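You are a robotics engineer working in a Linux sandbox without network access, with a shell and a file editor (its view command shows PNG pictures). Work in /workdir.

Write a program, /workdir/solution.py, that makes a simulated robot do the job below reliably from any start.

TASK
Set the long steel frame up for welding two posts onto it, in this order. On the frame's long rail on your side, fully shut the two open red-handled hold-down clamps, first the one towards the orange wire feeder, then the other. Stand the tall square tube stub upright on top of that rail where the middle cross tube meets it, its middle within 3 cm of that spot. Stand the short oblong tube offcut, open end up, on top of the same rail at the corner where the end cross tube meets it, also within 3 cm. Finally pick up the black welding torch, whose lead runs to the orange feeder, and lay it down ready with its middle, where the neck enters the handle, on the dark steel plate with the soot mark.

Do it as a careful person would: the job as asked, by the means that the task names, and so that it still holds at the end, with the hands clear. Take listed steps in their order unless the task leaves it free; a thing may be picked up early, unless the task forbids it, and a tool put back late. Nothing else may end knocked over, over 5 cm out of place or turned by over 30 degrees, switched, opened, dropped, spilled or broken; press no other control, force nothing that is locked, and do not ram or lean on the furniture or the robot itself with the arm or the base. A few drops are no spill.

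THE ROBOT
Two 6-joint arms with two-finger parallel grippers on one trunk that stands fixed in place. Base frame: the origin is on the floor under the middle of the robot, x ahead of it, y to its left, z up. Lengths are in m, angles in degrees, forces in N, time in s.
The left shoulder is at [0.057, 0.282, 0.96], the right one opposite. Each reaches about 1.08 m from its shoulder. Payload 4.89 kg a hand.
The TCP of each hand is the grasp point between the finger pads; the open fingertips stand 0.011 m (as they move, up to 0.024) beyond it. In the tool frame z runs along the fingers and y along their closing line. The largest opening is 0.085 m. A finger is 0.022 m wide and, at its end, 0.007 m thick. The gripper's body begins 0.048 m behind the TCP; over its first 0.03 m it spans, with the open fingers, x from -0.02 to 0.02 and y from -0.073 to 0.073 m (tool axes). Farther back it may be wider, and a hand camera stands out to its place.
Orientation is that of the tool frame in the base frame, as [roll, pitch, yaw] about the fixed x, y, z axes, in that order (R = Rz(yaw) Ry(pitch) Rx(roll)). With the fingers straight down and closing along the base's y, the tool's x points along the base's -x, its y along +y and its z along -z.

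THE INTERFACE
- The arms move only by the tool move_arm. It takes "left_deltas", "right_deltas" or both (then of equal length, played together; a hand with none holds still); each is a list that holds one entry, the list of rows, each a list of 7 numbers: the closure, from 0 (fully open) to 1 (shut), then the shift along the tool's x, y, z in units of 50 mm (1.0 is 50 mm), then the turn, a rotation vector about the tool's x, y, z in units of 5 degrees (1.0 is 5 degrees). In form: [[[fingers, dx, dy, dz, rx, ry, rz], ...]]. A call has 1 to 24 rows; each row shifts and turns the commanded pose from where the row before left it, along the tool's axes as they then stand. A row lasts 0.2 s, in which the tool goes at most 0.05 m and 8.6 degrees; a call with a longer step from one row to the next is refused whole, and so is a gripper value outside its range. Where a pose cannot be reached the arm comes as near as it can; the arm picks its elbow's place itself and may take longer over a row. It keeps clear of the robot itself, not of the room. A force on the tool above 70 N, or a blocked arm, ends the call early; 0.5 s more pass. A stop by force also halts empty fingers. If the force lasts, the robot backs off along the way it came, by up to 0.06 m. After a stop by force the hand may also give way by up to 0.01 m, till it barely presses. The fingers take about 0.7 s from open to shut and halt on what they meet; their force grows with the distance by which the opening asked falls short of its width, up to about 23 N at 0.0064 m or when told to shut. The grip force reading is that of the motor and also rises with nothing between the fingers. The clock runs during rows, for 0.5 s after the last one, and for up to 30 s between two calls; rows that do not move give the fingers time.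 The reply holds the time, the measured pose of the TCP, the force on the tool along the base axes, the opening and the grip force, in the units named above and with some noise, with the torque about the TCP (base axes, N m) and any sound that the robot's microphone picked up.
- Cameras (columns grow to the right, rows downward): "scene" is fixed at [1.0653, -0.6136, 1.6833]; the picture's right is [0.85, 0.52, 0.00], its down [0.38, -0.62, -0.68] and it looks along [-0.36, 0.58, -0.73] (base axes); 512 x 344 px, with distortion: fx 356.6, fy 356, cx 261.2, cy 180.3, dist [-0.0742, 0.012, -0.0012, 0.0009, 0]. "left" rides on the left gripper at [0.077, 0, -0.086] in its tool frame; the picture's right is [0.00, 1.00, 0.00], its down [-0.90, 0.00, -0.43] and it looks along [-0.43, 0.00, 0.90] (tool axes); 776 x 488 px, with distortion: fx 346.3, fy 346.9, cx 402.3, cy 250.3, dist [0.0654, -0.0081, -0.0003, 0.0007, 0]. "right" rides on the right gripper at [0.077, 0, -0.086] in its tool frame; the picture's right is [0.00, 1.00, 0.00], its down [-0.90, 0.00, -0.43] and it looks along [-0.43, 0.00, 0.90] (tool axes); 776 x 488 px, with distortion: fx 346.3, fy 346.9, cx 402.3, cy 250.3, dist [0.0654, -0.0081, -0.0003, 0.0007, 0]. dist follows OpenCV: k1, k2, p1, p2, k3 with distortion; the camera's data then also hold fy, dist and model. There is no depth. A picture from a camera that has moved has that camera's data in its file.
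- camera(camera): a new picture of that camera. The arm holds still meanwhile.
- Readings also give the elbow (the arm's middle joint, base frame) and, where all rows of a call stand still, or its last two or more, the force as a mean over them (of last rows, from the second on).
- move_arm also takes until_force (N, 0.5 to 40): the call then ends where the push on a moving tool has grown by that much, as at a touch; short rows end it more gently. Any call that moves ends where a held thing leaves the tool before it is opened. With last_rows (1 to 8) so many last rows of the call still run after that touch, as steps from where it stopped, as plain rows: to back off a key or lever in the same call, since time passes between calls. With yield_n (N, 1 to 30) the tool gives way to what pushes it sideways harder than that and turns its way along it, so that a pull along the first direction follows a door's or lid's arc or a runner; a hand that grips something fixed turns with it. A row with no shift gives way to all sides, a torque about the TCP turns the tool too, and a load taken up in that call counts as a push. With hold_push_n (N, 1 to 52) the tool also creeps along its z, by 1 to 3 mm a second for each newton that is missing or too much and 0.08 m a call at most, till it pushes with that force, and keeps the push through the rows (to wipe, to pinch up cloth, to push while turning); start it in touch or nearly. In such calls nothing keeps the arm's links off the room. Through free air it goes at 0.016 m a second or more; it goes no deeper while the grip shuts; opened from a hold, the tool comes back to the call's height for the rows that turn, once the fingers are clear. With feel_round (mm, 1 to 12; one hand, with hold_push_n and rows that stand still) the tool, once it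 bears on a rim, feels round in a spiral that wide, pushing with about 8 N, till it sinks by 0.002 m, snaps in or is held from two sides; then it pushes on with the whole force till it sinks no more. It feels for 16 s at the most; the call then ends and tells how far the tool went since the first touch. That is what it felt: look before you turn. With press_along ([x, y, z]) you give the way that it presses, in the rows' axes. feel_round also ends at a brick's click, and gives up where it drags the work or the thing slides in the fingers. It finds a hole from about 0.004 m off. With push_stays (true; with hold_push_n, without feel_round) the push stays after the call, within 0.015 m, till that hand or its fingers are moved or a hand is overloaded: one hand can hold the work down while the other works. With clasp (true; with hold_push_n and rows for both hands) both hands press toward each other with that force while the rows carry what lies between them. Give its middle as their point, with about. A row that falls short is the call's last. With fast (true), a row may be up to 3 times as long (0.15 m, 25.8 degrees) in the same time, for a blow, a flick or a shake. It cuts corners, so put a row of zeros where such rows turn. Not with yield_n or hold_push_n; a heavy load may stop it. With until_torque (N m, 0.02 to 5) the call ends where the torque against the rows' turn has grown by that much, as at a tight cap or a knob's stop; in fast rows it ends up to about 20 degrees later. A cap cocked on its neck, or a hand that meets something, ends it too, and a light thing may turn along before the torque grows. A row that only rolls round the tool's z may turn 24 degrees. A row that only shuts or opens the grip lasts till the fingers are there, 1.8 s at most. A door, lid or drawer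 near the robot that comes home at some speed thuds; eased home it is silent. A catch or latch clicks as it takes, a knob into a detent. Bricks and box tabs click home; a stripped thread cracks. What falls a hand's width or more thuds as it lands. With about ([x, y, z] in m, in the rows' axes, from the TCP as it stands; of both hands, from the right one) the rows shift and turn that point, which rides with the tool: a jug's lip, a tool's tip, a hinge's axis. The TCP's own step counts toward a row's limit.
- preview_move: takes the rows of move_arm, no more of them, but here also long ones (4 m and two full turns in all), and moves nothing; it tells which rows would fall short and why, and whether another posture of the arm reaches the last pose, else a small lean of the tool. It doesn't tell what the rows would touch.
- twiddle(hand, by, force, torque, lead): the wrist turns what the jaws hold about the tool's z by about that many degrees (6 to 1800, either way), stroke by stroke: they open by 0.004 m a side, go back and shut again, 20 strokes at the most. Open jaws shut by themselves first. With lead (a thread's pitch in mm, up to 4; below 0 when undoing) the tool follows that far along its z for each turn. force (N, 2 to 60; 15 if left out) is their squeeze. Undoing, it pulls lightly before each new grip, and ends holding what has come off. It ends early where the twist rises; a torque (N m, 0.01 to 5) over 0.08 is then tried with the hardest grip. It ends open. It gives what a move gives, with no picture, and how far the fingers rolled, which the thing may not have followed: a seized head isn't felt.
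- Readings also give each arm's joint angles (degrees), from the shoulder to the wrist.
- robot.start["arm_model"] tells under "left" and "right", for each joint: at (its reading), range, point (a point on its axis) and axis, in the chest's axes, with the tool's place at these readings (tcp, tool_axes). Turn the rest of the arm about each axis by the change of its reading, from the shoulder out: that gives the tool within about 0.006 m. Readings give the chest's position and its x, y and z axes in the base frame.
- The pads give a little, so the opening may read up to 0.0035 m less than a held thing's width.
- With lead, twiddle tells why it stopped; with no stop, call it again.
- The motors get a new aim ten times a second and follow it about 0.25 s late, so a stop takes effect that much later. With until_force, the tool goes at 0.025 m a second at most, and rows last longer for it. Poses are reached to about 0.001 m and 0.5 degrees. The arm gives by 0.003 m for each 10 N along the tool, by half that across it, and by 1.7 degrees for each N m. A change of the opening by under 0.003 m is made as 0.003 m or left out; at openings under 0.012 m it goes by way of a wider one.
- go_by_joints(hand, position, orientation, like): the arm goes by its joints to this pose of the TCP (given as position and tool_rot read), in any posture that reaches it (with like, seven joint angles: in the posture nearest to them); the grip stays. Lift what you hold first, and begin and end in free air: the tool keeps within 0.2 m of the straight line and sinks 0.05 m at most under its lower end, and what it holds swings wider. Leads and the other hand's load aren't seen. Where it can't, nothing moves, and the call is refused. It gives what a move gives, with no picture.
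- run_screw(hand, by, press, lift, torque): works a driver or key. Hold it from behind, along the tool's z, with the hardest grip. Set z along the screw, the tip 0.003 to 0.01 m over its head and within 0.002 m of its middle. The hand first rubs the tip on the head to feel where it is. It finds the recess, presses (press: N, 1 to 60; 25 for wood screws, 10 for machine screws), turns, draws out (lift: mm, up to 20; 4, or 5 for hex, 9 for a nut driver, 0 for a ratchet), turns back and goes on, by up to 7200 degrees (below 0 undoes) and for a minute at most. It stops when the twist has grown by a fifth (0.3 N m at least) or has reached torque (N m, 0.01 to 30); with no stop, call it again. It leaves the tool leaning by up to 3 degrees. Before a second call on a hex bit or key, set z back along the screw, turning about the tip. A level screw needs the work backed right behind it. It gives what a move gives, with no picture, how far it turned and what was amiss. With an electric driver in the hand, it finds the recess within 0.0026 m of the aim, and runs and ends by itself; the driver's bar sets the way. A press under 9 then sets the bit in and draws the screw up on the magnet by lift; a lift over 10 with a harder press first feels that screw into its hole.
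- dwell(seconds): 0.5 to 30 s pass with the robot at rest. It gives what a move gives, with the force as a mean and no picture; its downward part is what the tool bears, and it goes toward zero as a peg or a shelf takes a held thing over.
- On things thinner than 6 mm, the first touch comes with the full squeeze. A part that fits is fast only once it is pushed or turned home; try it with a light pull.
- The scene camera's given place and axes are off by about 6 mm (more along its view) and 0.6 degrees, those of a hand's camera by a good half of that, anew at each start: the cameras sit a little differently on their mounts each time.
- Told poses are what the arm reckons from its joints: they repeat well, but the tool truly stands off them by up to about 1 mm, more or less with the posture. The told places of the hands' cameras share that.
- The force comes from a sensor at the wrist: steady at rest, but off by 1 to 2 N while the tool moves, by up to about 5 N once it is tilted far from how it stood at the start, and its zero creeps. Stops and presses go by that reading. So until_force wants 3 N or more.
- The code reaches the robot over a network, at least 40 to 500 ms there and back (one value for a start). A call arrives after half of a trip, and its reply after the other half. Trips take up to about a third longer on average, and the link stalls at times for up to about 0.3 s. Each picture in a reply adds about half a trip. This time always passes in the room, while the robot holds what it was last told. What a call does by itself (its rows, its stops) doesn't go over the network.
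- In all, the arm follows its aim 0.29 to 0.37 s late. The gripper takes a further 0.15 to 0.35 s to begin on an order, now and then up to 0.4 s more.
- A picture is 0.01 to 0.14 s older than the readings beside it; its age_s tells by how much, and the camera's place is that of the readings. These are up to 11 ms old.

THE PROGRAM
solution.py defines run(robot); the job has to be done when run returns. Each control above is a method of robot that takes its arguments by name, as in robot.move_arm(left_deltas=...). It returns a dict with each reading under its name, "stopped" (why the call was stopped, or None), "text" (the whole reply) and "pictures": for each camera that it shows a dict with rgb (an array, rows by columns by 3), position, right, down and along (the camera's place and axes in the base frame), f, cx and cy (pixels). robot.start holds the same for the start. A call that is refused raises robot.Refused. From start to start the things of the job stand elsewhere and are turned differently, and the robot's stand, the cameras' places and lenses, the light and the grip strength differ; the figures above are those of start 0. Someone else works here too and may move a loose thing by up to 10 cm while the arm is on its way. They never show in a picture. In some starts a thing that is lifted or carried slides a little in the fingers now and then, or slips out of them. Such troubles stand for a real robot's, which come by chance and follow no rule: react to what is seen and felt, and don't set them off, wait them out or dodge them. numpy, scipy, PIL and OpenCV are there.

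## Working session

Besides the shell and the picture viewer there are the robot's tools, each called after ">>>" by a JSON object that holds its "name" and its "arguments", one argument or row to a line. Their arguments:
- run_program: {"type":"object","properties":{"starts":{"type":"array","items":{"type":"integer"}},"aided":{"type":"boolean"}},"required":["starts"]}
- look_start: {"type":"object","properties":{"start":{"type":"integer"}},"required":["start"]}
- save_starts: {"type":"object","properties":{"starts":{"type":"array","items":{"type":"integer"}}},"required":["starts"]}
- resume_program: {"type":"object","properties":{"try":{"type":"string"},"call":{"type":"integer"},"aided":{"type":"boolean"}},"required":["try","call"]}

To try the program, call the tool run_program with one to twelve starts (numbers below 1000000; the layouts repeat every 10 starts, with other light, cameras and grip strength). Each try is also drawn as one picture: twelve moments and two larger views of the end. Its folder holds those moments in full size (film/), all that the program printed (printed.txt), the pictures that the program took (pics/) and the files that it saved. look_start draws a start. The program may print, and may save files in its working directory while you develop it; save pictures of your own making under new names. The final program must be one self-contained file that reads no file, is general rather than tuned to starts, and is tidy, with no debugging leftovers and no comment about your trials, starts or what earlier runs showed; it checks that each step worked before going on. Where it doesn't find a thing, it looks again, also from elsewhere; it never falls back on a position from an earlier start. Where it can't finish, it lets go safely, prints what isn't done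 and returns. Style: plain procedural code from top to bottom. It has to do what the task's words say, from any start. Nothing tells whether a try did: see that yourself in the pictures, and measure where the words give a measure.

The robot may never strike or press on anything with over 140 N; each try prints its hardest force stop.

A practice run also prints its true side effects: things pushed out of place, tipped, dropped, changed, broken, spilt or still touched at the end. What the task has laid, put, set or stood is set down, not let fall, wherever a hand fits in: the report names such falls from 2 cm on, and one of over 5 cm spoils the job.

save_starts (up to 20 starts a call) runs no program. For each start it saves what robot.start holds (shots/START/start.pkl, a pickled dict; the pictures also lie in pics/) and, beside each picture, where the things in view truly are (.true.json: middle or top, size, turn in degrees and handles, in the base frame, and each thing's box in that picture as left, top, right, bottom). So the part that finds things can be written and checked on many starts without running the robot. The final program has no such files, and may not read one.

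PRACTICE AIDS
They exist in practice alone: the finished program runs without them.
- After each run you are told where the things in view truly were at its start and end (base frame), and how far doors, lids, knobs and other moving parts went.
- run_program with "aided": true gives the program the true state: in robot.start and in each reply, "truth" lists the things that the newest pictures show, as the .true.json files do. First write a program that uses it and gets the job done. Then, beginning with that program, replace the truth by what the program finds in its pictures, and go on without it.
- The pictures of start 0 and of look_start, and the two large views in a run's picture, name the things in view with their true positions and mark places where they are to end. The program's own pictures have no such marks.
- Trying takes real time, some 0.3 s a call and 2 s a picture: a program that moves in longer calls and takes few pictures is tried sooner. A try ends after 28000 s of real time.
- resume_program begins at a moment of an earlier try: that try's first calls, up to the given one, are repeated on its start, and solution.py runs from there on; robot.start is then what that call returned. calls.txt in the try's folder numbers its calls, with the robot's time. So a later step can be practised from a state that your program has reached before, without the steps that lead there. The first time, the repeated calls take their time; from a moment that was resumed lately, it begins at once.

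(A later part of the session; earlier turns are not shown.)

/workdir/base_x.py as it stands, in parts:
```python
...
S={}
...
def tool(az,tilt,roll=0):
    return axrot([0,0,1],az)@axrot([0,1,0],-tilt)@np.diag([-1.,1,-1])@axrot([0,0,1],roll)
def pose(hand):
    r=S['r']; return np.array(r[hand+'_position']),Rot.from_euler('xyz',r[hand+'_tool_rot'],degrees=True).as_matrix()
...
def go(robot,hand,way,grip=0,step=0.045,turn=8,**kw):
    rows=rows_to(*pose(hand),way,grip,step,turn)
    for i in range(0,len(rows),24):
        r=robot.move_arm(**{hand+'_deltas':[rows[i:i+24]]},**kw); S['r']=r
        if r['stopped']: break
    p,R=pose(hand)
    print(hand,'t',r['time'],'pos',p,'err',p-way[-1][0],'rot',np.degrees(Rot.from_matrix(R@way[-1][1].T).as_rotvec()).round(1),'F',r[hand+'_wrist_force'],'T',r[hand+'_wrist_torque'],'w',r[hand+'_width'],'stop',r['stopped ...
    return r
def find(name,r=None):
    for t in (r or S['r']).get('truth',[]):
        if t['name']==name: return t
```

>>> {"name": "run_program", "arguments": {
  "starts": [0],
  "aided": true
}}

```text
start 0: the program ran to its end; ended at 23 s after 17 calls; force stops 0; side effects: none; picture: runs/003_start0/film.png
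truly, at the start (base frame, m): plain rail near clamp middle [0.807, 0.197, 0.984], turned to 62.0 degrees (shut 0.0, open 62.0); plain rail far clamp middle [0.811, -0.284, 0.984], turned to 62.0 degrees (shut 0.0, open 62.0); square tube stub middle [0.653, -0.445, 0.8], turned 85.0 degrees; part-welded steel frame middle [0.999, -0.256, 0.91], turned 180.0 degrees; tube offcut middle [0.656, -0.139, 0.777], turned -135.0 degrees; black welding torch middle [0.707, 0.364, 0.773], turned 44.0 degrees; wide test plate middle [0.716, 0.01, 0.762], turned -115.0 degrees; plain rail near clamp bar middle [0.837, 0.197, 0.996], turned to 90.0 degrees (shut 0.0, open 90.0); plain rail far clamp bar middle [0.84, -0.284, 0.996], turned to 90.0 degrees (shut 0.0, open 90.0); used gas nozzle middle [0.74, 0.179, 0.774], turned 44.0 degrees
truly, at the end (base frame, m): plain rail near clamp middle [0.807, 0.197, 0.984], turned to 62.0 degrees (shut 0.0, open 62.0); plain rail far clamp middle [0.811, -0.284, 0.984], turned to 62.0 degrees (shut 0.0, open 62.0); square tube stub middle [0.653, -0.445, 0.8], turned 85.0 degrees; part-welded steel frame middle [0.999, -0.256, 0.91], turned 180.0 degrees; tube offcut middle [0.656, -0.139, 0.777], turned -135.0 degrees; black welding torch middle [0.707, 0.364, 0.773], turned 44.0 degrees; wide test plate middle [0.716, 0.01, 0.762], turned -115.0 degrees; black welding torch trigger middle [0.688, 0.436, 0.775], slid to -0.0 (shut 0.0, open 0.004); cross tube clamp bar middle [1.012, -0.07, 0.962], turned to 0.0 degrees (shut 0.0, open 90.0); cross tube clamp middle [1.012, -0.159, 0.962], turned to -0.0 degrees (shut 0.0, open 62.0); plain cross tube middle [1.014, -0.048, 0.91], turned 180.0 degrees; plain rail far clamp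 bar middle [0.84, -0.284, 0.996], turned to 90.0 degrees (shut 0.0, open 90.0); plain rail near clamp bar middle [0.837, 0.197, 0.996], turned to 90.0 degrees (shut 0.0, open 90.0); used gas nozzle middle [0.74, 0.179, 0.774], turned 44.0 degrees; end tube clamp middle [1.02, 0.361, 0.962], turned to -0.0 degrees (shut 0.0, open 62.0); end tube clamp bar middle [1.02, 0.45, 0.962], turned to 0.0 degrees (shut 0.0, open 90.0)
truly, parts that move: plain rail near clamp turns from 0 (shut) to 62 (open) degrees: 62 at the start, 62 to 62 on the way, 62 at the end; plain rail far clamp turns from 0 (shut) to 62 (open) degrees: 62 at the start, 62 to 62 on the way, 62 at the end; plain rail near clamp bar turns from 0 (shut) to 90 (open) degrees: 90 at the start, 90 to 90 on the way, 90 at the end; plain rail far clamp bar turns from 0 (shut) to 90 (open) degrees: 90 at the start, 90 to 90 on the way, 90 at the end; end tube clamp turns from 0 (shut) to 62 (open) degrees: -0 at the start, -0 to -0 on the way, -0 at the end; cross tube clamp turns from 0 (shut) to 62 (open) degrees: -0 at the start, -0 to -0 on the way, -0 at the end; black welding torch trigger slides from 0 (shut) to 4 (open) mm: -0 at the start, -0 to -0 on the way, -0 at the end; end tube clamp bar turns from 0 (shut) to 90 (open) degrees: 0 at the start, 0 to 0 on the way, 0 at the end
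<class 'list'> [{'name': 'plain rail near clamp', 'centre': [0.807, 0.197, 0.984], 'handles': [[0.799, 0.197, 1.0]], 'moves': 'turns', 'axis': [0.0, 1.0, 0.0], 'pivot': [0.815, 0.197, 0.956], 'now': 62.0, 'shut_open': [0.0, 62.0]}, {'name': 'plain rail far clamp', 'centre': [0.811, -0.284, 0.984], 'handles': [[0.8
left t 1.7 pos [0.7002 0.2502 1.22  ] err [0.0002 0.0002 0.    ] rot [-0.1  0.2  0.1] F [0.5, -0.1, -0.1] T [0.0, 0.07, 0.02] w 0.0851 stop None []
time: 1.7
left_position: [0.7002, 0.2502, 1.22]
left_tool_rot: [-179.9, 14.8, -179.9]
left_wrist_force: [0.5, -0.1, -0.1]
left_wrist_torque: [0.0, 0.07, 0.02]
left_width: 0.0851
left_grip_force: 0.0
left_joint angles: [3.5, 14.0, 0.0, 67.8, 96.6, 90.8, 3.4]
left_elbow: [0.162, 0.4071, 1.3719]
right_position: [0.5467, -0.2601, 1.2061]
right_tool_rot: [-180.0, 0.0, 180.0]
right_wrist_force: [0.1, 0.2, 0.2]
right_wrist_torque: [-0.04, 0.02, 0.01]
right_width: 0.0851
right_grip_force: 0.1
right_joint angles: [3.0, 1.0, 0.0, 79.7, 80.7, 90.0, 3.1]
right_elbow: [0.0669, -0.4131, 1.385]
left joints allow a turn about the tool's z of: [170.0, -170.0]
chest position: [-0.0002, -0.0002, 0.9598]
chest axes: [[1.0, -0.0001, 0.0], [0.0001, 1.0, 0.0], [0.0, 0.0, 1.0]]
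taken dict_keys(['stopped', 'text', 'taken', 'truth', 'pictures'])
right t 3.4 pos [ 0.6999 -0.3003  1.22  ] err [-0.0001 -0.0003  0.    ] rot [-0.2  0.2 -0.1] F [-0.3, 0.3, 0.1] T [-0.06, -0.05, -0.01] w 0.0851 stop None []
left t 5.2 pos [0.7394 0.1972 1.0805] err [-0.0006  0.0002  0.0005] rot [0.3 0.2 0.1] F [1.1, 0.4, -0.2] T [-0.07, 0.15, -0.01] w 0.0851 stop None []
right t 9.0 pos [ 0.8003 -0.3696  1.0601] err [0.0003 0.0004 0.0001] rot [ 0.2  0.1 -0. ] F [-0.5, -0.6, -0.9] T [0.14, -0.08, 0.0] w 0.0851 stop None []
right t 12.1 pos [ 0.7395 -0.0996  1.1508] err [-0.0005  0.0004  0.0008] rot [-0.   0.   0.1] F [-0.4, -1.0, -0.8] T [0.11, -0.05, 0.05] w 0.0851 stop None []
right t 16.6 pos [ 0.8502 -0.0502  1.0996] err [ 0.0002 -0.0002 -0.0004] rot [ 0.2 -0.1 -0.2] F [1.1, 0.2, -0.5] T [-0.02, 0.09, 0.05] w 0.0851 stop None []
left t 19.6 pos [0.8504 0.4695 1.1001] err [ 0.0004 -0.0005  0.0001] rot [-0.  -0.1 -0.3] F [0.5, -0.6, -0.4] T [0.07, 0.03, 0.06] w 0.0851 stop None []
left t 22.3 pos [0.6807 0.3988 0.9304] err [ 0.0007 -0.0012  0.0004] rot [ 0.1 -0.1  0.1] F [-0.4, 0.3, 0.2] T [-0.02, -0.06, 0.02] w 0.0851 stop None []
```

```bash
cd /workdir; ls -R runs/003_start0 | head -80; cat runs/003_start0/calls.txt; cat > mont.py <<'E'
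import sys
from PIL import Image
def mont(files,out,cols=2,scale=1):
    ims=[Image.open(f).convert('RGB') if isinstance(f,str) else Image.fromarray(f) for f in files]
    w=max(i.width for i in ims);h=max(i.height for i in ims)
    W=Image.new('RGB',(w*cols,h*((len(ims)+cols-1)//cols)))
    for k,i in enumerate(ims): W.paste(i,((k%cols)*w,(k//cols)*h))
    if scale!=1: W=W.resize((int(W.width*scale),int(W.height*scale)),Image.LANCZOS)
    W.save(out)
if __name__=='__main__': mont(sys.argv[3:],sys.argv[1],int(sys.argv[2]))
E
F=($(ls runs/003_start0/pics/*.png | grep -v 000_)); python3 mont.py v/a.png 2 ${F[@]:0:4}; python3 mont.py v/b.png 2 ${F[@]:4:6}
```

```text
runs/003_start0:
calls.txt
film
film.png
pics
printed.txt
solution.py

runs/003_start0/film:
00_0s.png
01_0s.png
02_5s.png
03_5s.png
04_12s.png
05_12s.png
06_12s.png
07_12s.png
08_20s.png
09_20s.png
10_23s.png
11_23s.png

runs/003_start0/pics:
000_left.json
000_left.png
000_right.json
000_right.png
000_scene.json
000_scene.png
002_left.json
002_left.png
004_right.json
004_right.png
007_left.json
007_left.png
009_right.json
009_right.png
012_right.json
012_right.png
013_scene.json
013_scene.png
015_right.json
015_right.png
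018_left.json
018_left.png
020_left.json
020_left.png
1 1.7 s move_arm
2 1.8 s camera
3 3.4 s move_arm
4 3.5 s camera
5 5.2 s move_arm
6 5.3 s camera
7 9.0 s move_arm
8 9.1 s camera
9 12.1 s move_arm
10 12.2 s camera
11 12.4 s camera
12 16.6 s move_arm
13 16.7 s camera
14 19.6 s move_arm
15 19.6 s camera
16 22.3 s move_arm
17 22.4 s camera
```

View /workdir/v/a.png

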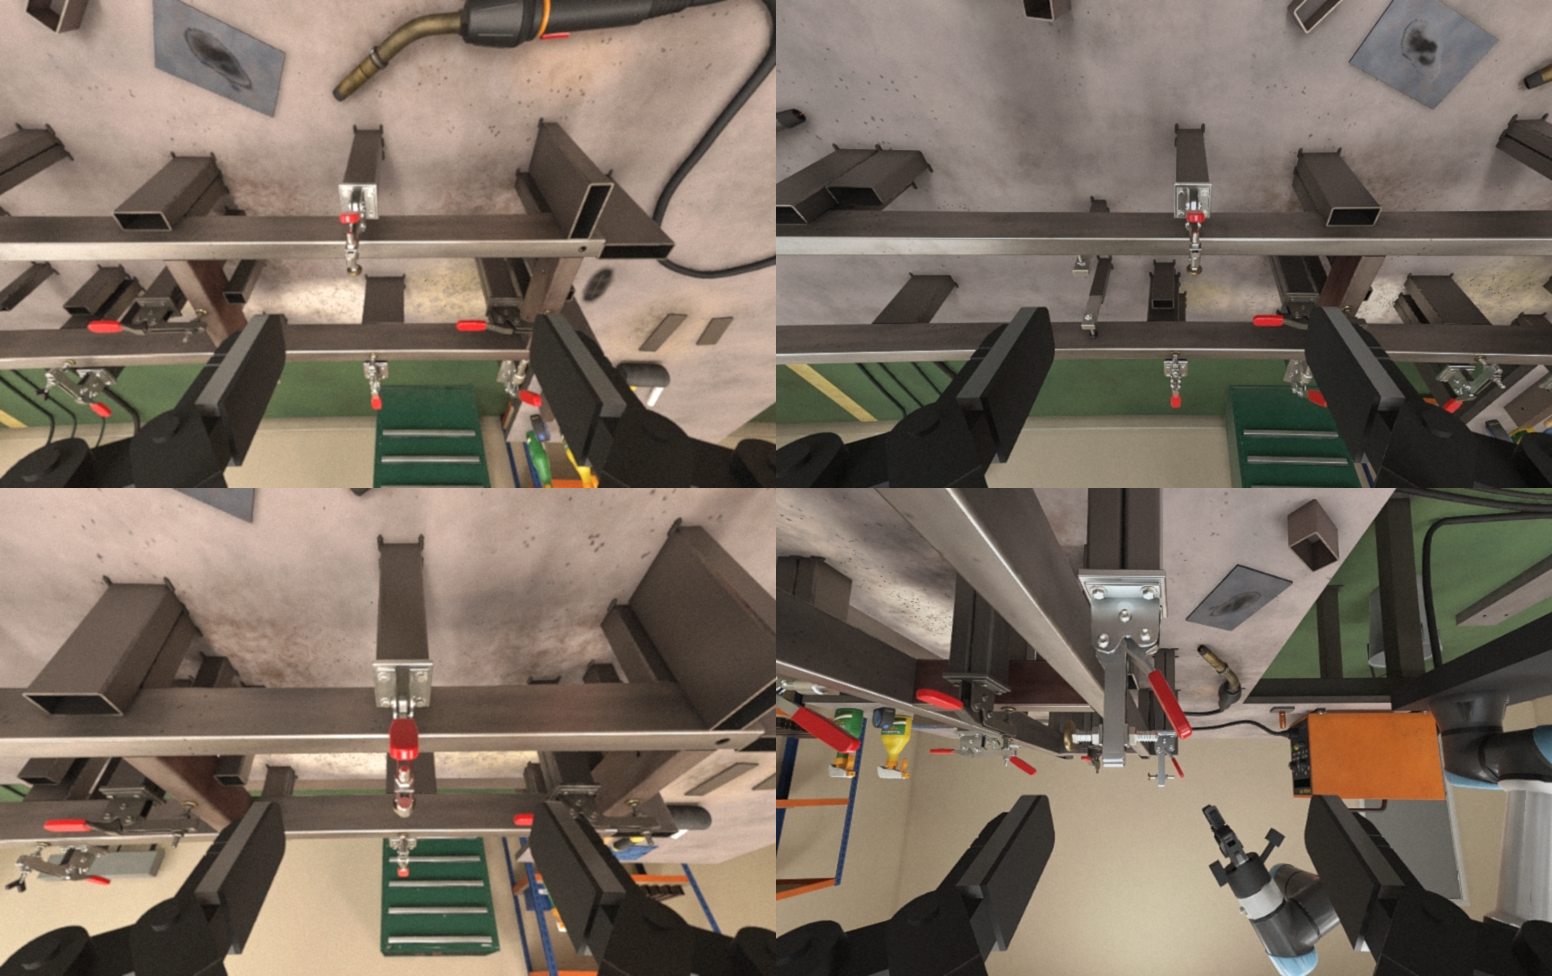

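View /workdir/v/b.png

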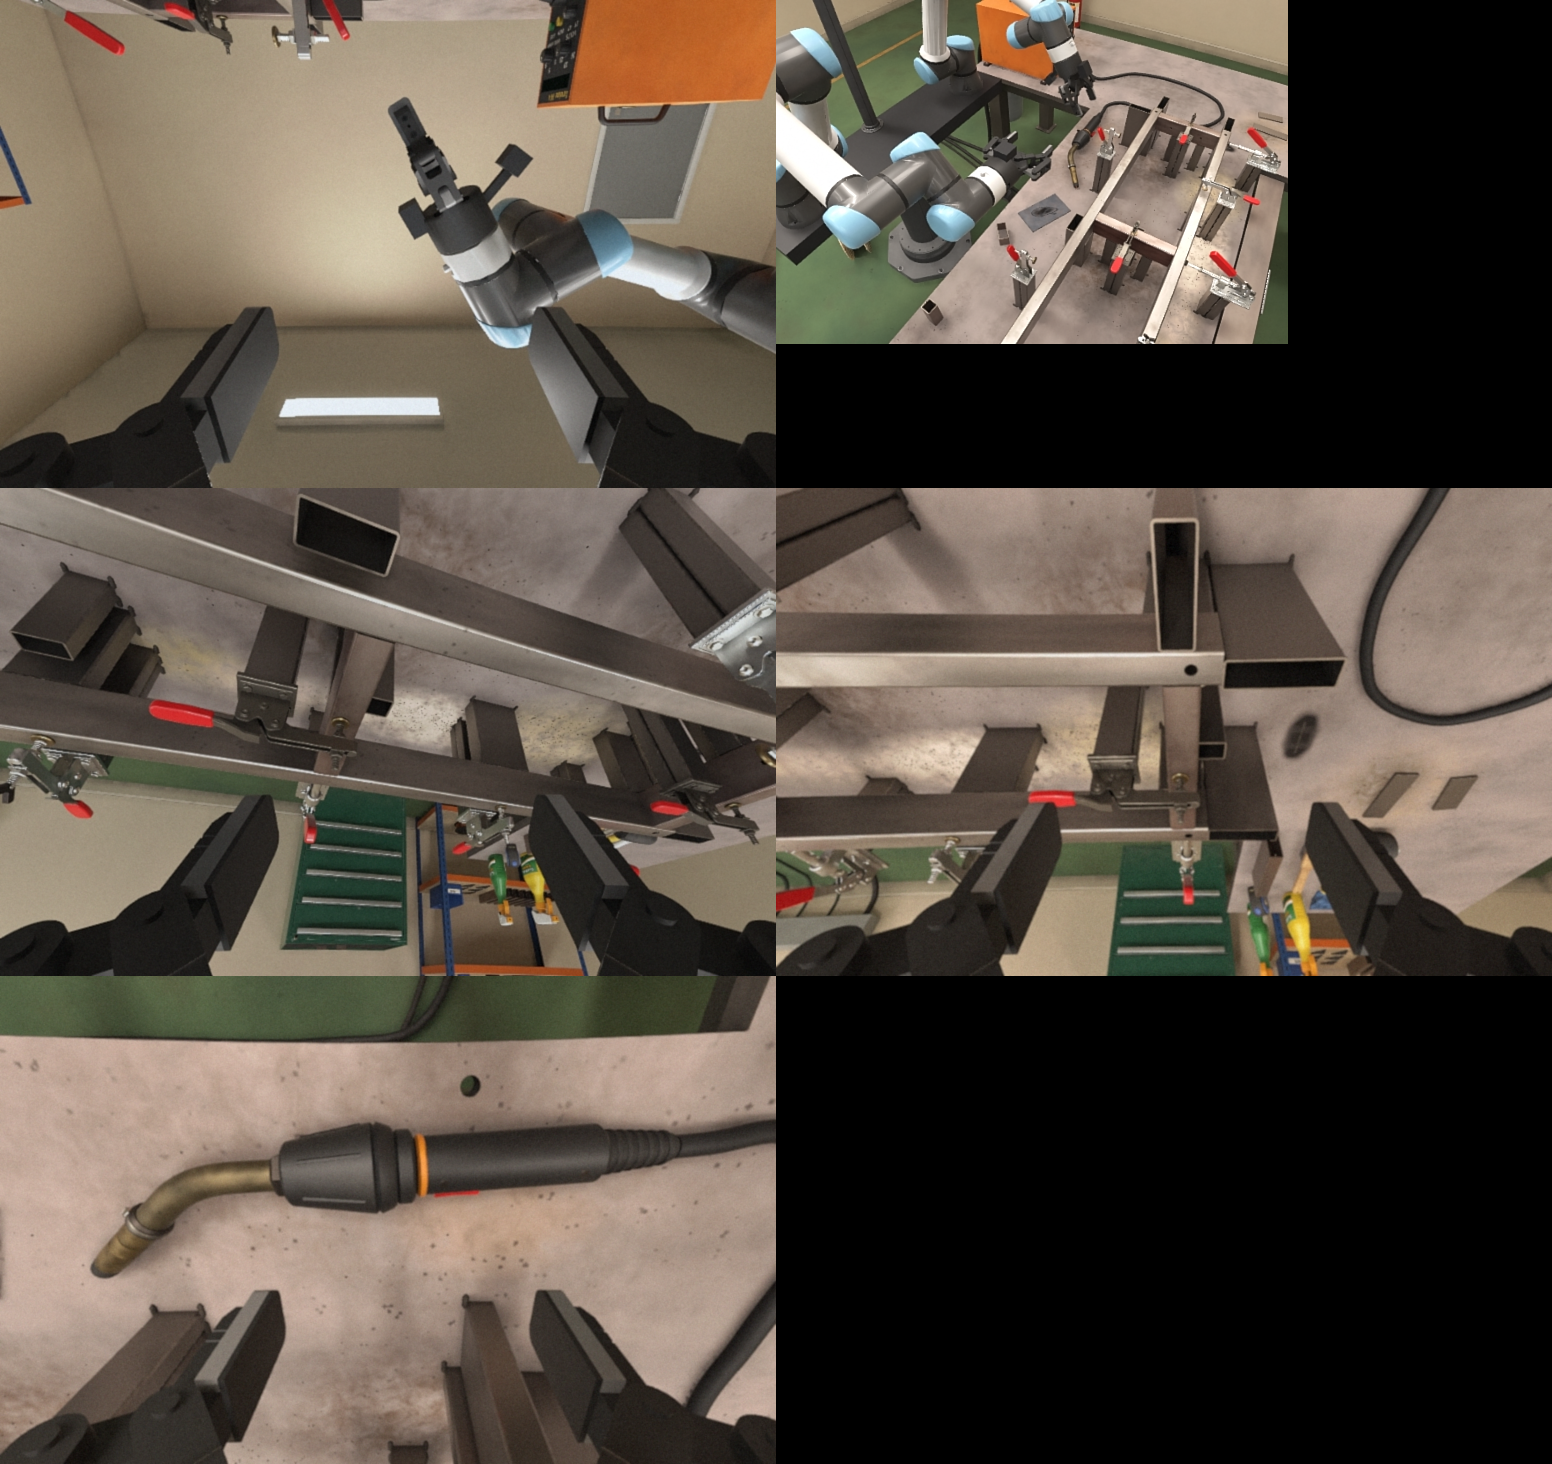

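```bash
cd /workdir; cat > vis.py <<'E'
import numpy as np, cv2, json
from PIL import Image
np.set_printoptions(precision=4,suppress=True,linewidth=160)
def load(f):
    f=f.replace('.png','').replace('.json','')
    p=json.load(open(f+'.json')); p['rgb']=np.array(Image.open(f+'.png').convert('RGB'))
    for k in('position','right','down','along','dist'): p[k]=np.array(p[k],float)
    return p
def project(p,X):
    X=np.asarray(X,float); d=X-p['position']
    z=d@p['along']; z=np.where(z>1e-3,z,np.nan); x=d@p['right']/z; y=d@p['down']/z
    k1,k2,p1,p2,k3=p['dist']; r=x*x+y*y; r=np.where(r<3,r,np.nan); g=1+r*(k1+r*(k2+r*k3))
    return np.stack([p['f']*(x*g+2*p1*x*y+p2*(r+2*x*x))+p['cx'],p['fy']*(y*g+p1*(r+2*y*y)+2*p2*x*y)+p['cy']],-1)
def ray(p,uv):
    K=np.array([[p['f'],0,p['cx']],[0,p['fy'],p['cy']],[0,0,1]])
    n=cv2.undistortPoints(np.asarray(uv,float).reshape(-1,1,2),K,p['dist']).reshape(-1,2)
    d=n[:,:1]*p['right']+n[:,1:]*p['down']+p['along']
    return (d/np.linalg.norm(d,axis=1,keepdims=True)).reshape(np.shape(uv)[:-1]+(3,))
def hit(p,uv,v,ax=2):
    d=ray(p,uv); return p['position']+d*((v-p['position'][ax])/d[...,ax])[...,None]
def tri(obs):
    A=np.zeros((3,3));b=np.zeros(3)
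    for p,uv in obs:
        d=ray(p,uv);M=np.eye(3)-np.outer(d,d);A+=M;b+=M@p['position']
    X=np.linalg.solve(A,b); return X,[np.round(project(p,X)-uv,1) for p,uv in obs]
def ortho(p,o,u,v,nu,nv,res):
    a,b=np.meshgrid(np.arange(nu)*res,np.arange(nv)*res)
    X=np.array(o)+a[...,None]*np.array(u,float)+b[...,None]*np.array(v,float)
    uv=np.nan_to_num(project(p,X),nan=-9).astype(np.float32)
    return cv2.remap(p['rgb'],uv[...,0],uv[...,1],cv2.INTER_CUBIC)
def grid(im,o,ua,va,res,step=0.01,us=1,vs=1):
    im=im.copy()
    for i in range(int(im.shape[1]*res/step)+1):
        x=int(round(i*step/res)); cv2.line(im,(x,0),(x,im.shape[0]),(0,255,255) if i%5==0 else (0,110,110),1)
        if i%2==0: cv2.putText(im,'%.2f'%(o[ua]+us*i*step),(x+2,12),0,0.4,(255,255,0),1)
    for i in range(int(im.shape[0]*res/step)+1):
        y=int(round(i*step/res)); cv2.line(im,(0,y),(im.shape[1],y),(0,255,255) if i%5==0 else (0,110,110),1)
        if i%2==0: cv2.putText(im,'%.2f'%(o[va]+vs*i*step),(2,y-2),0,0.4,(255,255,0),1)
    return im
E
python3 -c "
from vis import *; from mont import mont
D='runs/003_start0/pics/'
P={n:load(D+n) for n in ['002_left','004_right','007_left','009_right','012_right','015_right','018_left','020_left']}
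o=[0.74,-0.284,1.06]
a=grid(ortho(P['009_right'],o,[1,0,0],[0,0,-1],720,600,0.00025),o,0,2,0.00025,vs=-1)
o=[0.52,0.197,1.32]
b=grid(ortho(P['012_right'],o,[1,0,0],[0,0,-1],720,600,0.0005),o,0,2,0.0005,0.02,vs=-1)
o=[0.62,0.14,0.785]
c=grid(ortho(P['020_left'],o,[0,1,0],[1,0,0],1440,500,0.00033),o,1,0,0.00033)
Image.fromarray(np.vstack([np.hstack([a,b]),c])).save('v/a.png')
print('hole',tri([(P['002_left'],(583,248)),(P['018_left'],(1190-776,669-488)),(P['007_left'],(724,740-488))]))
print('side stop near',tri([(P['002_left'],(589,183)),(P['018_left'],(1152-776,519-488))]),tri([(P['002_left'],(613,183)),(P['018_left'],(1198-776,519-488))]))
print('side stop far',tri([(P['002_left'],(569,237)),(P['018_left'],(1158-776,651-488))]),tri([(P['002_left'],(590,237)),(P['018_left'],(1196-776,651-488))]))
print('end stop',tri([(P['002_left'],(674,243)),(P['018_left'],(1344-776,658-488))]),tri([(P['002_left'],(605,242)),(P['018_left'],(1224-776,659-488))]))
print('mid stop',tri([(P['002_left'],(114,212)),(P['004_right'],(1329-776,207)),(P['015_right'],(297,495-488))]),tri([(P['002_left'],(167,229)),(P['004_right'],(1375-776,225)),(P['015_right'],(387,576-488))]))
print(hit(P['020_left'],np.array([[0,1043-976],[388,1040-976],[749,1029-976],[470,1085-976]]),0.76))
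"
```

```text
hole (array([0.8923, 0.4791, 0.9401]), [array([-0.6,  0.5]), array([ 1.5, -3.4]), array([-1. ,  1.8])])
side stop near (array([0.8018, 0.4564, 0.9367]), [array([-0.7,  0.9]), array([ 0.9, -2.5])]) (array([0.8015, 0.4811, 0.9379]), [array([-0.9,  1. ]), array([ 1.2, -2.8])])
side stop far (array([0.876 , 0.4562, 0.9416]), [array([-0.7,  2.2]), array([ 0.8, -4.3])]) (array([0.8774, 0.4826, 0.9397]), [array([-0.8,  2.2]), array([ 1. , -4.1])])
end stop (array([0.8877, 0.5881, 0.9367]), [array([-0.8,  1.1]), array([ 1.2, -2.3])]) (array([0.8836, 0.5024, 0.9411]), [array([-0.6,  1.8]), array([ 0.9, -3.4])])
mid stop (array([ 0.8529, -0.1104,  0.9101]), [array([-1.9, -4.7]), array([-0.6,  2.7]), array([2.1, 6.5])]) (array([ 0.8735, -0.0507,  0.9195]), [array([-0.8, -3.3]), array([-0.7,  2.1]), array([1.1, 3.3])])
[[0.6022 0.1505 0.76  ]
 [0.5942 0.3898 0.76  ]
 [0.5926 0.6116 0.76  ]
 [0.6206 0.4451 0.76  ]]
```

View /workdir/v/a.png

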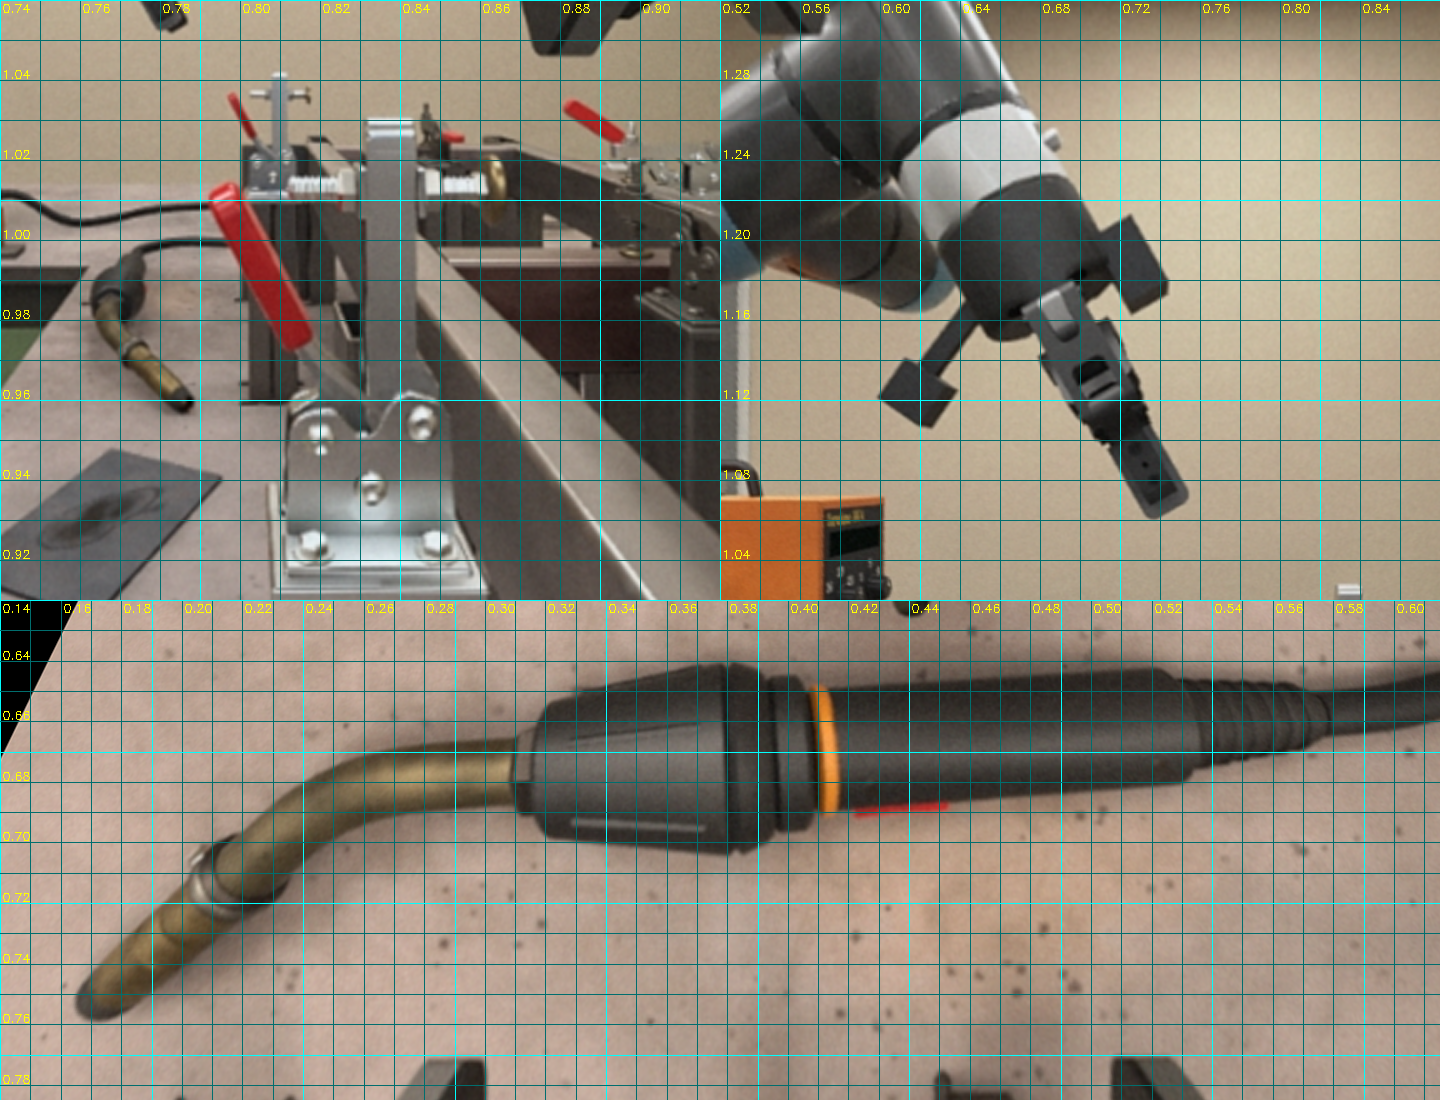

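```bash
cd /workdir; cat base_x.py > solution.py; cat >> solution.py <<'E'
def clamp(robot,hand,name,rotate):
    piv=np.array(find(name,robot.start)['pivot'])
    def at(a,r=0.05): 
        t=np.radians(a+5); return piv+r*np.array([-np.cos(t),0,np.sin(t)])
    R=tool(0,25); z=R[:,2]
    tip=0.010
    go(robot,hand,[(at(62)-z*0.12,R)],grip=0.5)
    robot.camera(camera=hand)
    go(robot,hand,[(at(62)-z*tip,R)],grip=0.5,step=0.03)
    robot.camera(camera=hand)
    r=robot.move_arm(**{hand+'_deltas':[[[1,0,0,0,0,0,0]]]}); S['r']=r; print(r[hand+'_width'],r[hand+'_grip_force'],r[hand+'_wrist_force'])
    for a in [52,42,32,24,18,12,8,4,0,-3,-6]:
        R=tool(0,25+(62-a)*rotate); z=R[:,2]
        r=go(robot,hand,[(at(a)-z*tip,R)],grip=1)
        print('    ',a,[l for l in r['text'].split('\n') if 'sound' in l or 'click' in l],(find(name) or {}).get('now'))
        if a in (32,8,-6): c=robot.camera(camera=hand); print('   now',(find(name,c) or {}).get('now'))
    r=robot.move_arm(**{hand+'_deltas':[[[0.5,0,0,0,0,0,0]]]}); S['r']=r
    p,R=pose(hand)
    go(robot,hand,[(p-R[:,2]*0.06,R),(p+[-0.08,0,0.15],tool(0,10))],grip=0.5)
    c=robot.camera(camera=hand); print('   now',(find(name,c) or {}).get('now'))
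def run(robot):
    S['r']=robot.start
    clamp(robot,'left','plain rail near clamp',0)
    clamp(robot,'right','plain rail far clamp',0.6)
E
```

```text
(no output)
```

>>> {"name": "run_program", "arguments": {
  "starts": [0],
  "aided": true
}}

```text
start 0: the program ran to its end; ended at 43 s after 44 calls; force stops 0; side effects: none; picture: runs/004_start0/film.png
truly, at the start (base frame, m): plain rail near clamp middle [0.807, 0.197, 0.984], turned to 62.0 degrees (shut 0.0, open 62.0); plain rail far clamp middle [0.811, -0.284, 0.984], turned to 62.0 degrees (shut 0.0, open 62.0); square tube stub middle [0.653, -0.445, 0.8], turned 85.0 degrees; part-welded steel frame middle [0.999, -0.256, 0.91], turned 180.0 degrees; tube offcut middle [0.656, -0.139, 0.777], turned -135.0 degrees; black welding torch middle [0.707, 0.364, 0.773], turned 44.0 degrees; wide test plate middle [0.716, 0.01, 0.762], turned -115.0 degrees; plain rail near clamp bar middle [0.837, 0.197, 0.996], turned to 90.0 degrees (shut 0.0, open 90.0); plain rail far clamp bar middle [0.84, -0.284, 0.996], turned to 90.0 degrees (shut 0.0, open 90.0); used gas nozzle middle [0.74, 0.179, 0.774], turned 44.0 degrees
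truly, at the end (base frame, m): plain rail near clamp middle [0.788, 0.197, 0.965], turned to 6.6 degrees (shut 0.0, open 62.0); plain rail far clamp middle [0.792, -0.284, 0.965], turned to 6.5 degrees (shut 0.0, open 62.0); square tube stub middle [0.653, -0.445, 0.8], turned 85.0 degrees; part-welded steel frame middle [0.999, -0.256, 0.91], turned 180.0 degrees; tube offcut middle [0.656, -0.139, 0.777], turned -135.0 degrees; black welding torch middle [0.707, 0.364, 0.773], turned 44.0 degrees; wide test plate middle [0.716, 0.01, 0.762], turned -115.0 degrees; plain rail far clamp bar middle [0.879, -0.284, 0.962], turned to 0.1 degrees (shut 0.0, open 90.0); plain rail near clamp bar middle [0.875, 0.197, 0.962], turned to 0.1 degrees (shut 0.0, open 90.0); used gas nozzle middle [0.74, 0.179, 0.774], turned 44.0 degrees; cross tube clamp middle [1.012, -0.159, 0.962], turned to -0.0 degrees (shut 0.0, open 62.0); end tube clamp middle [1.02, 0.361, 0.962], turned to -0.0 degrees (shut 0.0, open 62.0); black welding torch trigger middle [0.688, 0.436, 0.775], slid to -0.0 (shut 0.0, open 0.004); cross tube clamp bar middle [1.012, -0.07, 0.962], turned to 0.0 degrees (shut 0.0, open 90.0); end tube clamp bar middle [1.02, 0.45, 0.962], turned to 0.0 degrees (shut 0.0, open 90.0); plain cross tube middle [1.014, -0.048, 0.91], turned 180.0 degrees
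truly, parts that move: plain rail near clamp turns from 0 (shut) to 62 (open) degrees: 62 at the start, 6.1 to 62 on the way, 6.6 at the end; plain rail far clamp turns from 0 (shut) to 62 (open) degrees: 62 at the start, 6.1 to 62 on the way, 6.5 at the end; plain rail near clamp bar turns from 0 (shut) to 90 (open) degrees: 90 at the start, 0 to 90 on the way, 0.1 at the end; plain rail far clamp bar turns from 0 (shut) to 90 (open) degrees: 90 at the start, 0 to 90 on the way, 0.1 at the end; end tube clamp turns from 0 (shut) to 62 (open) degrees: -0 at the start, -0 to -0 on the way, -0 at the end; end tube clamp bar turns from 0 (shut) to 90 (open) degrees: 0 at the start, 0 to 0 on the way, 0 at the end; cross tube clamp bar turns from 0 (shut) to 90 (open) degrees: 0 at the start, 0 to 0 on the way, 0 at the end; drilled rail near clamp bar turns from 0 (shut) to 90 (open) degrees: 0 at the start, 0 to 0 on the way, 0 at the end
.01, 0.04, -0.01] w 0.0423 stop None []
   now 6.5
right t 22.2 pos [ 0.7479 -0.2839  1.1112] err [-0.0008  0.0001  0.0004] rot [-0.1  0.4 -0.1] F [1.7, 0.4, -0.3] T [-0.07, 0.21, -0.01] w 0.0428 stop None []
right t 23.9 pos [ 0.7965 -0.2835  1.0117] err [0.0013 0.0005 0.0006] rot [ 0.2 -0.1 -0.1] F [0.9, 1.0, 0.2] T [-0.14, 0.15, -0.03] w 0.0428 stop None []
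0.0177 23.1 [0.9, -1.4, -0.1]
right t 27.3 pos [ 0.7881 -0.2843  1.0064] err [ 0.0015 -0.0003 -0.0001] rot [-0.2 -0.5  0.2] F [5.1, -1.9, 0.2] T [-0.1, 0.13, 0.07] w 0.0177 stop None []
     52 [] 51.8
right t 28.3 pos [ 0.779  -0.2841  0.9995] err [ 0.0001 -0.0001 -0.0011] rot [0.1 0.4 0.3] F [6.3, -1.5, 1.1] T [-0.24, 0.12, -0.05] w 0.0177 stop None []
     42 [] 37.0
right t 29.2 pos [ 0.7735 -0.2842  0.9935] err [ 0.0013 -0.0002  0.0001] rot [-0.  -0.3 -0.2] F [10.1, -1.6, 0.9] T [-0.11, 0.16, 0.06] w 0.0177 stop None []
     32 [] 28.3
   now 28.1
right t 30.4 pos [ 0.7688 -0.2842  0.9863] err [ 0.0009 -0.0002 -0.0007] rot [-0.1 -0.2 -0.4] F [13.8, -2.2, 0.0] T [-0.12, -0.05, 0.01] w 0.0177 stop None []
     24 [] 18.6
right t 31.3 pos [ 0.7665 -0.2843  0.9821] err [ 0.0013 -0.0003  0.0003] rot [0.2 0.1 0.1] F [18.1, -3.5, 0.4] T [-0.2, 0.1, -0.07] w 0.0177 stop None []
     18 [] 12.9
right t 32.3 pos [ 0.7638 -0.2841  0.977 ] err [ 0.0008 -0.0001  0.0006] rot [-0.3 -0.  -0.1] F [19.6, -3.4, 1.1] T [-0.07, 0.08, 0.0] w 0.0179 stop None []
     12 [] 6.6
right t 33.3 pos [ 0.7622 -0.2843  0.976 ] err [ 0.0003 -0.0003  0.0034] rot [ 0.  -0.7  0.3] F [20.2, -4.1, 5.4] T [-0.18, 0.0, -0.05] w 0.0179 stop None []
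     8 [] 6.3
   now 6.3
right t 34.4 pos [ 0.758  -0.2842  0.9726] err [-0.003  -0.0002  0.0037] rot [-0.2 -0.1 -0. ] F [15.8, -5.4, 12.2] T [-0.27, -0.04, -0.07] w 0.0177 stop None []
     4 [] 6.2
right t 35.4 pos [ 0.7571 -0.2843  0.9682] err [-0.0032 -0.0003  0.0032] rot [ 0.1 -0.3 -0.2] F [1.7, -7.3, 17.9] T [-0.19, -0.18, -0.06] w 0.0179 stop None []
     0 [] 6.1
right t 36.4 pos [ 0.7576 -0.2843  0.9616] err [-0.0024 -0.0003 -0.0005] rot [ 0.5 -0.  -0. ] F [-0.6, -5.9, 16.6] T [-0.14, -0.16, -0.13] w 0.0177 stop None []
     -3 [] 6.1
right t 37.3 pos [ 0.7582 -0.2841  0.9595] err [-0.0017 -0.0001  0.0003] rot [-0.1  0.2 -0.3] F [-6.8, -9.9, 17.1] T [-0.05, -0.07, -0.17] w 0.0173 stop None []
     -6 [] 6.1
   now 6.1
right t 42.8 pos [ 0.6852 -0.2822  1.1028] err [ 0.007  0.002 -0.007] rot [-0.   1.2  0.6] F [1.0, 0.5, -0.4] T [-0.07, 0.15, -0.02] w 0.0428 stop None []
   now 6.5
```

```bash
cd /workdir; head -34 runs/004_start0/printed.txt; F=($(ls runs/004_start0/pics/*.png | grep -v 000_)); python3 mont.py v/a.png 2 ${F[@]:0:6}
```

```text
left t 1.8 pos [0.745  0.1971 1.1109] err [0.0003 0.0001 0.0001] rot [0.3 0.3 0.2] F [0.3, -0.2, 0.4] T [0.01, 0.04, 0.03] w 0.0423 stop None []
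left t 3.5 pos [0.7916 0.1962 1.0117] err [ 0.0004 -0.0008  0.0006] rot [-0.2 -0.1  0.1] F [0.4, 0.2, 0.2] T [-0.04, 0.08, 0.02] w 0.0423 stop None []
0.0179 22.9 [0.7, 2.6, 0.2]
left t 6.0 pos [0.7839 0.197  1.0073] err [0.0004 0.     0.0003] rot [-0.2 -0.4  0. ] F [3.4, 1.1, 1.4] T [0.04, 0.1, 0.2] w 0.0179 stop None []
     52 [] 49.4
left t 7.0 pos [0.7769 0.1968 1.0009] err [ 0.0002 -0.0002 -0.0007] rot [ 0.  -0.   0.2] F [4.4, 0.6, 0.5] T [0.03, 0.0, 0.15] w 0.0179 stop None []
     42 [] 35.2
left t 8.0 pos [0.7721 0.1971 0.995 ] err [ 0.0013  0.0001 -0.0002] rot [-0.  -0.3 -0.1] F [8.9, 1.3, 0.1] T [-0.03, -0.01, 0.13] w 0.0179 stop None []
     32 [] 24.4
   now 24.3
left t 9.1 pos [0.7689 0.1968 0.9892] err [ 0.0019 -0.0002 -0.0001] rot [ 0.1 -0.2  0. ] F [16.0, -0.4, 0.7] T [0.03, 0.0, 0.15] w 0.0179 stop None []
     24 [] 14.8
left t 10.0 pos [0.766  0.1971 0.9847] err [0.0013 0.0001 0.0001] rot [-0.2  0.1 -0.3] F [18.6, -1.1, -0.6] T [0.07, -0.18, 0.18] w 0.0177 stop None []
     18 [] 7.5
left t 11.0 pos [0.763  0.1971 0.9836] err [0.     0.0001 0.0039] rot [-0.2 -0.3 -0.1] F [17.7, -0.6, 3.8] T [-0.03, -0.28, 0.14] w 0.0177 stop None []
     12 [] 6.3
left t 12.1 pos [0.7607 0.1971 0.9813] err [-0.0014  0.0001  0.005 ] rot [ 0.1 -0.6  0.2] F [12.0, -0.1, 11.6] T [0.02, -0.32, 0.15] w 0.0177 stop None []
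     8 [] 6.1
   now 6.1
left t 13.2 pos [0.7586 0.197  0.9757] err [-0.0028  0.      0.0028] rot [ 0.1 -0.1  0. ] F [5.5, 1.1, 18.5] T [-0.11, -0.09, 0.02] w 0.0177 stop None []
     4 [] 6.1
left t 14.2 pos [0.7584 0.1969 0.9679] err [-0.0026 -0.0001 -0.0015] rot [0.3 0.7 0.1] F [-2.7, 1.8, 16.8] T [0.01, -0.13, 0.08] w 0.0173 stop None []
     0 [] 6.1
left t 15.2 pos [0.7596 0.197  0.9656] err [-0.0012  0.     -0.0012] rot [-0.2  0.5 -0.4] F [-9.7, 2.6, 15.2] T [0.0, -0.15, 0.06] w 0.0173 stop None []
     -3 [] 6.1
left t 16.1 pos [0.7603 0.197  0.9647] err [-0.0005  0.      0.0005] rot [-0.2 -0.1  0.2] F [-11.4, 2.6, 15.8] T [-0.01, -0.09, 0.07] w 0.0173 stop None []
     -6 [] 6.2
   now 6.2
left t 20.3 pos [0.6838 0.1966 1.1062] err [ 0.0035 -0.0004 -0.0087] rot [ 0.3  0.4 -0.2] F [0.2, 0.0, -0.4] T [0.01, 0.04, -0.01] w 0.0423 stop None []
   now 6.5
right t 22.2 pos [ 0.7479 -0.2839  1.1112] err [-0.0008  0.0001  0.0004] rot [-0.1  0.4 -0.1] F [1.7, 0.4, -0.3] T [-0.07, 0.21, -0.01] w 0.0428 stop None []
right t 23.9 pos [ 0.7965 -0.2835  1.0117] err [0.0013 0.0005 0.0006] rot [ 0.2 -0.1 -0.1] F [0.9, 1.0, 0.2] T [-0.14, 0.15, -0.03] w 0.0428 stop None []
0.0177 23.1 [0.9, -1.4, -0.1]
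right t 27.3 pos [ 0.7881 -0.2843  1.0064] err [ 0.0015 -0.0003 -0.0001] rot [-0.2 -0.5  0.2] F [5.1, -1.9, 0.2] T [-0.1, 0.13, 0.07] w 0.0177 stop None []
```

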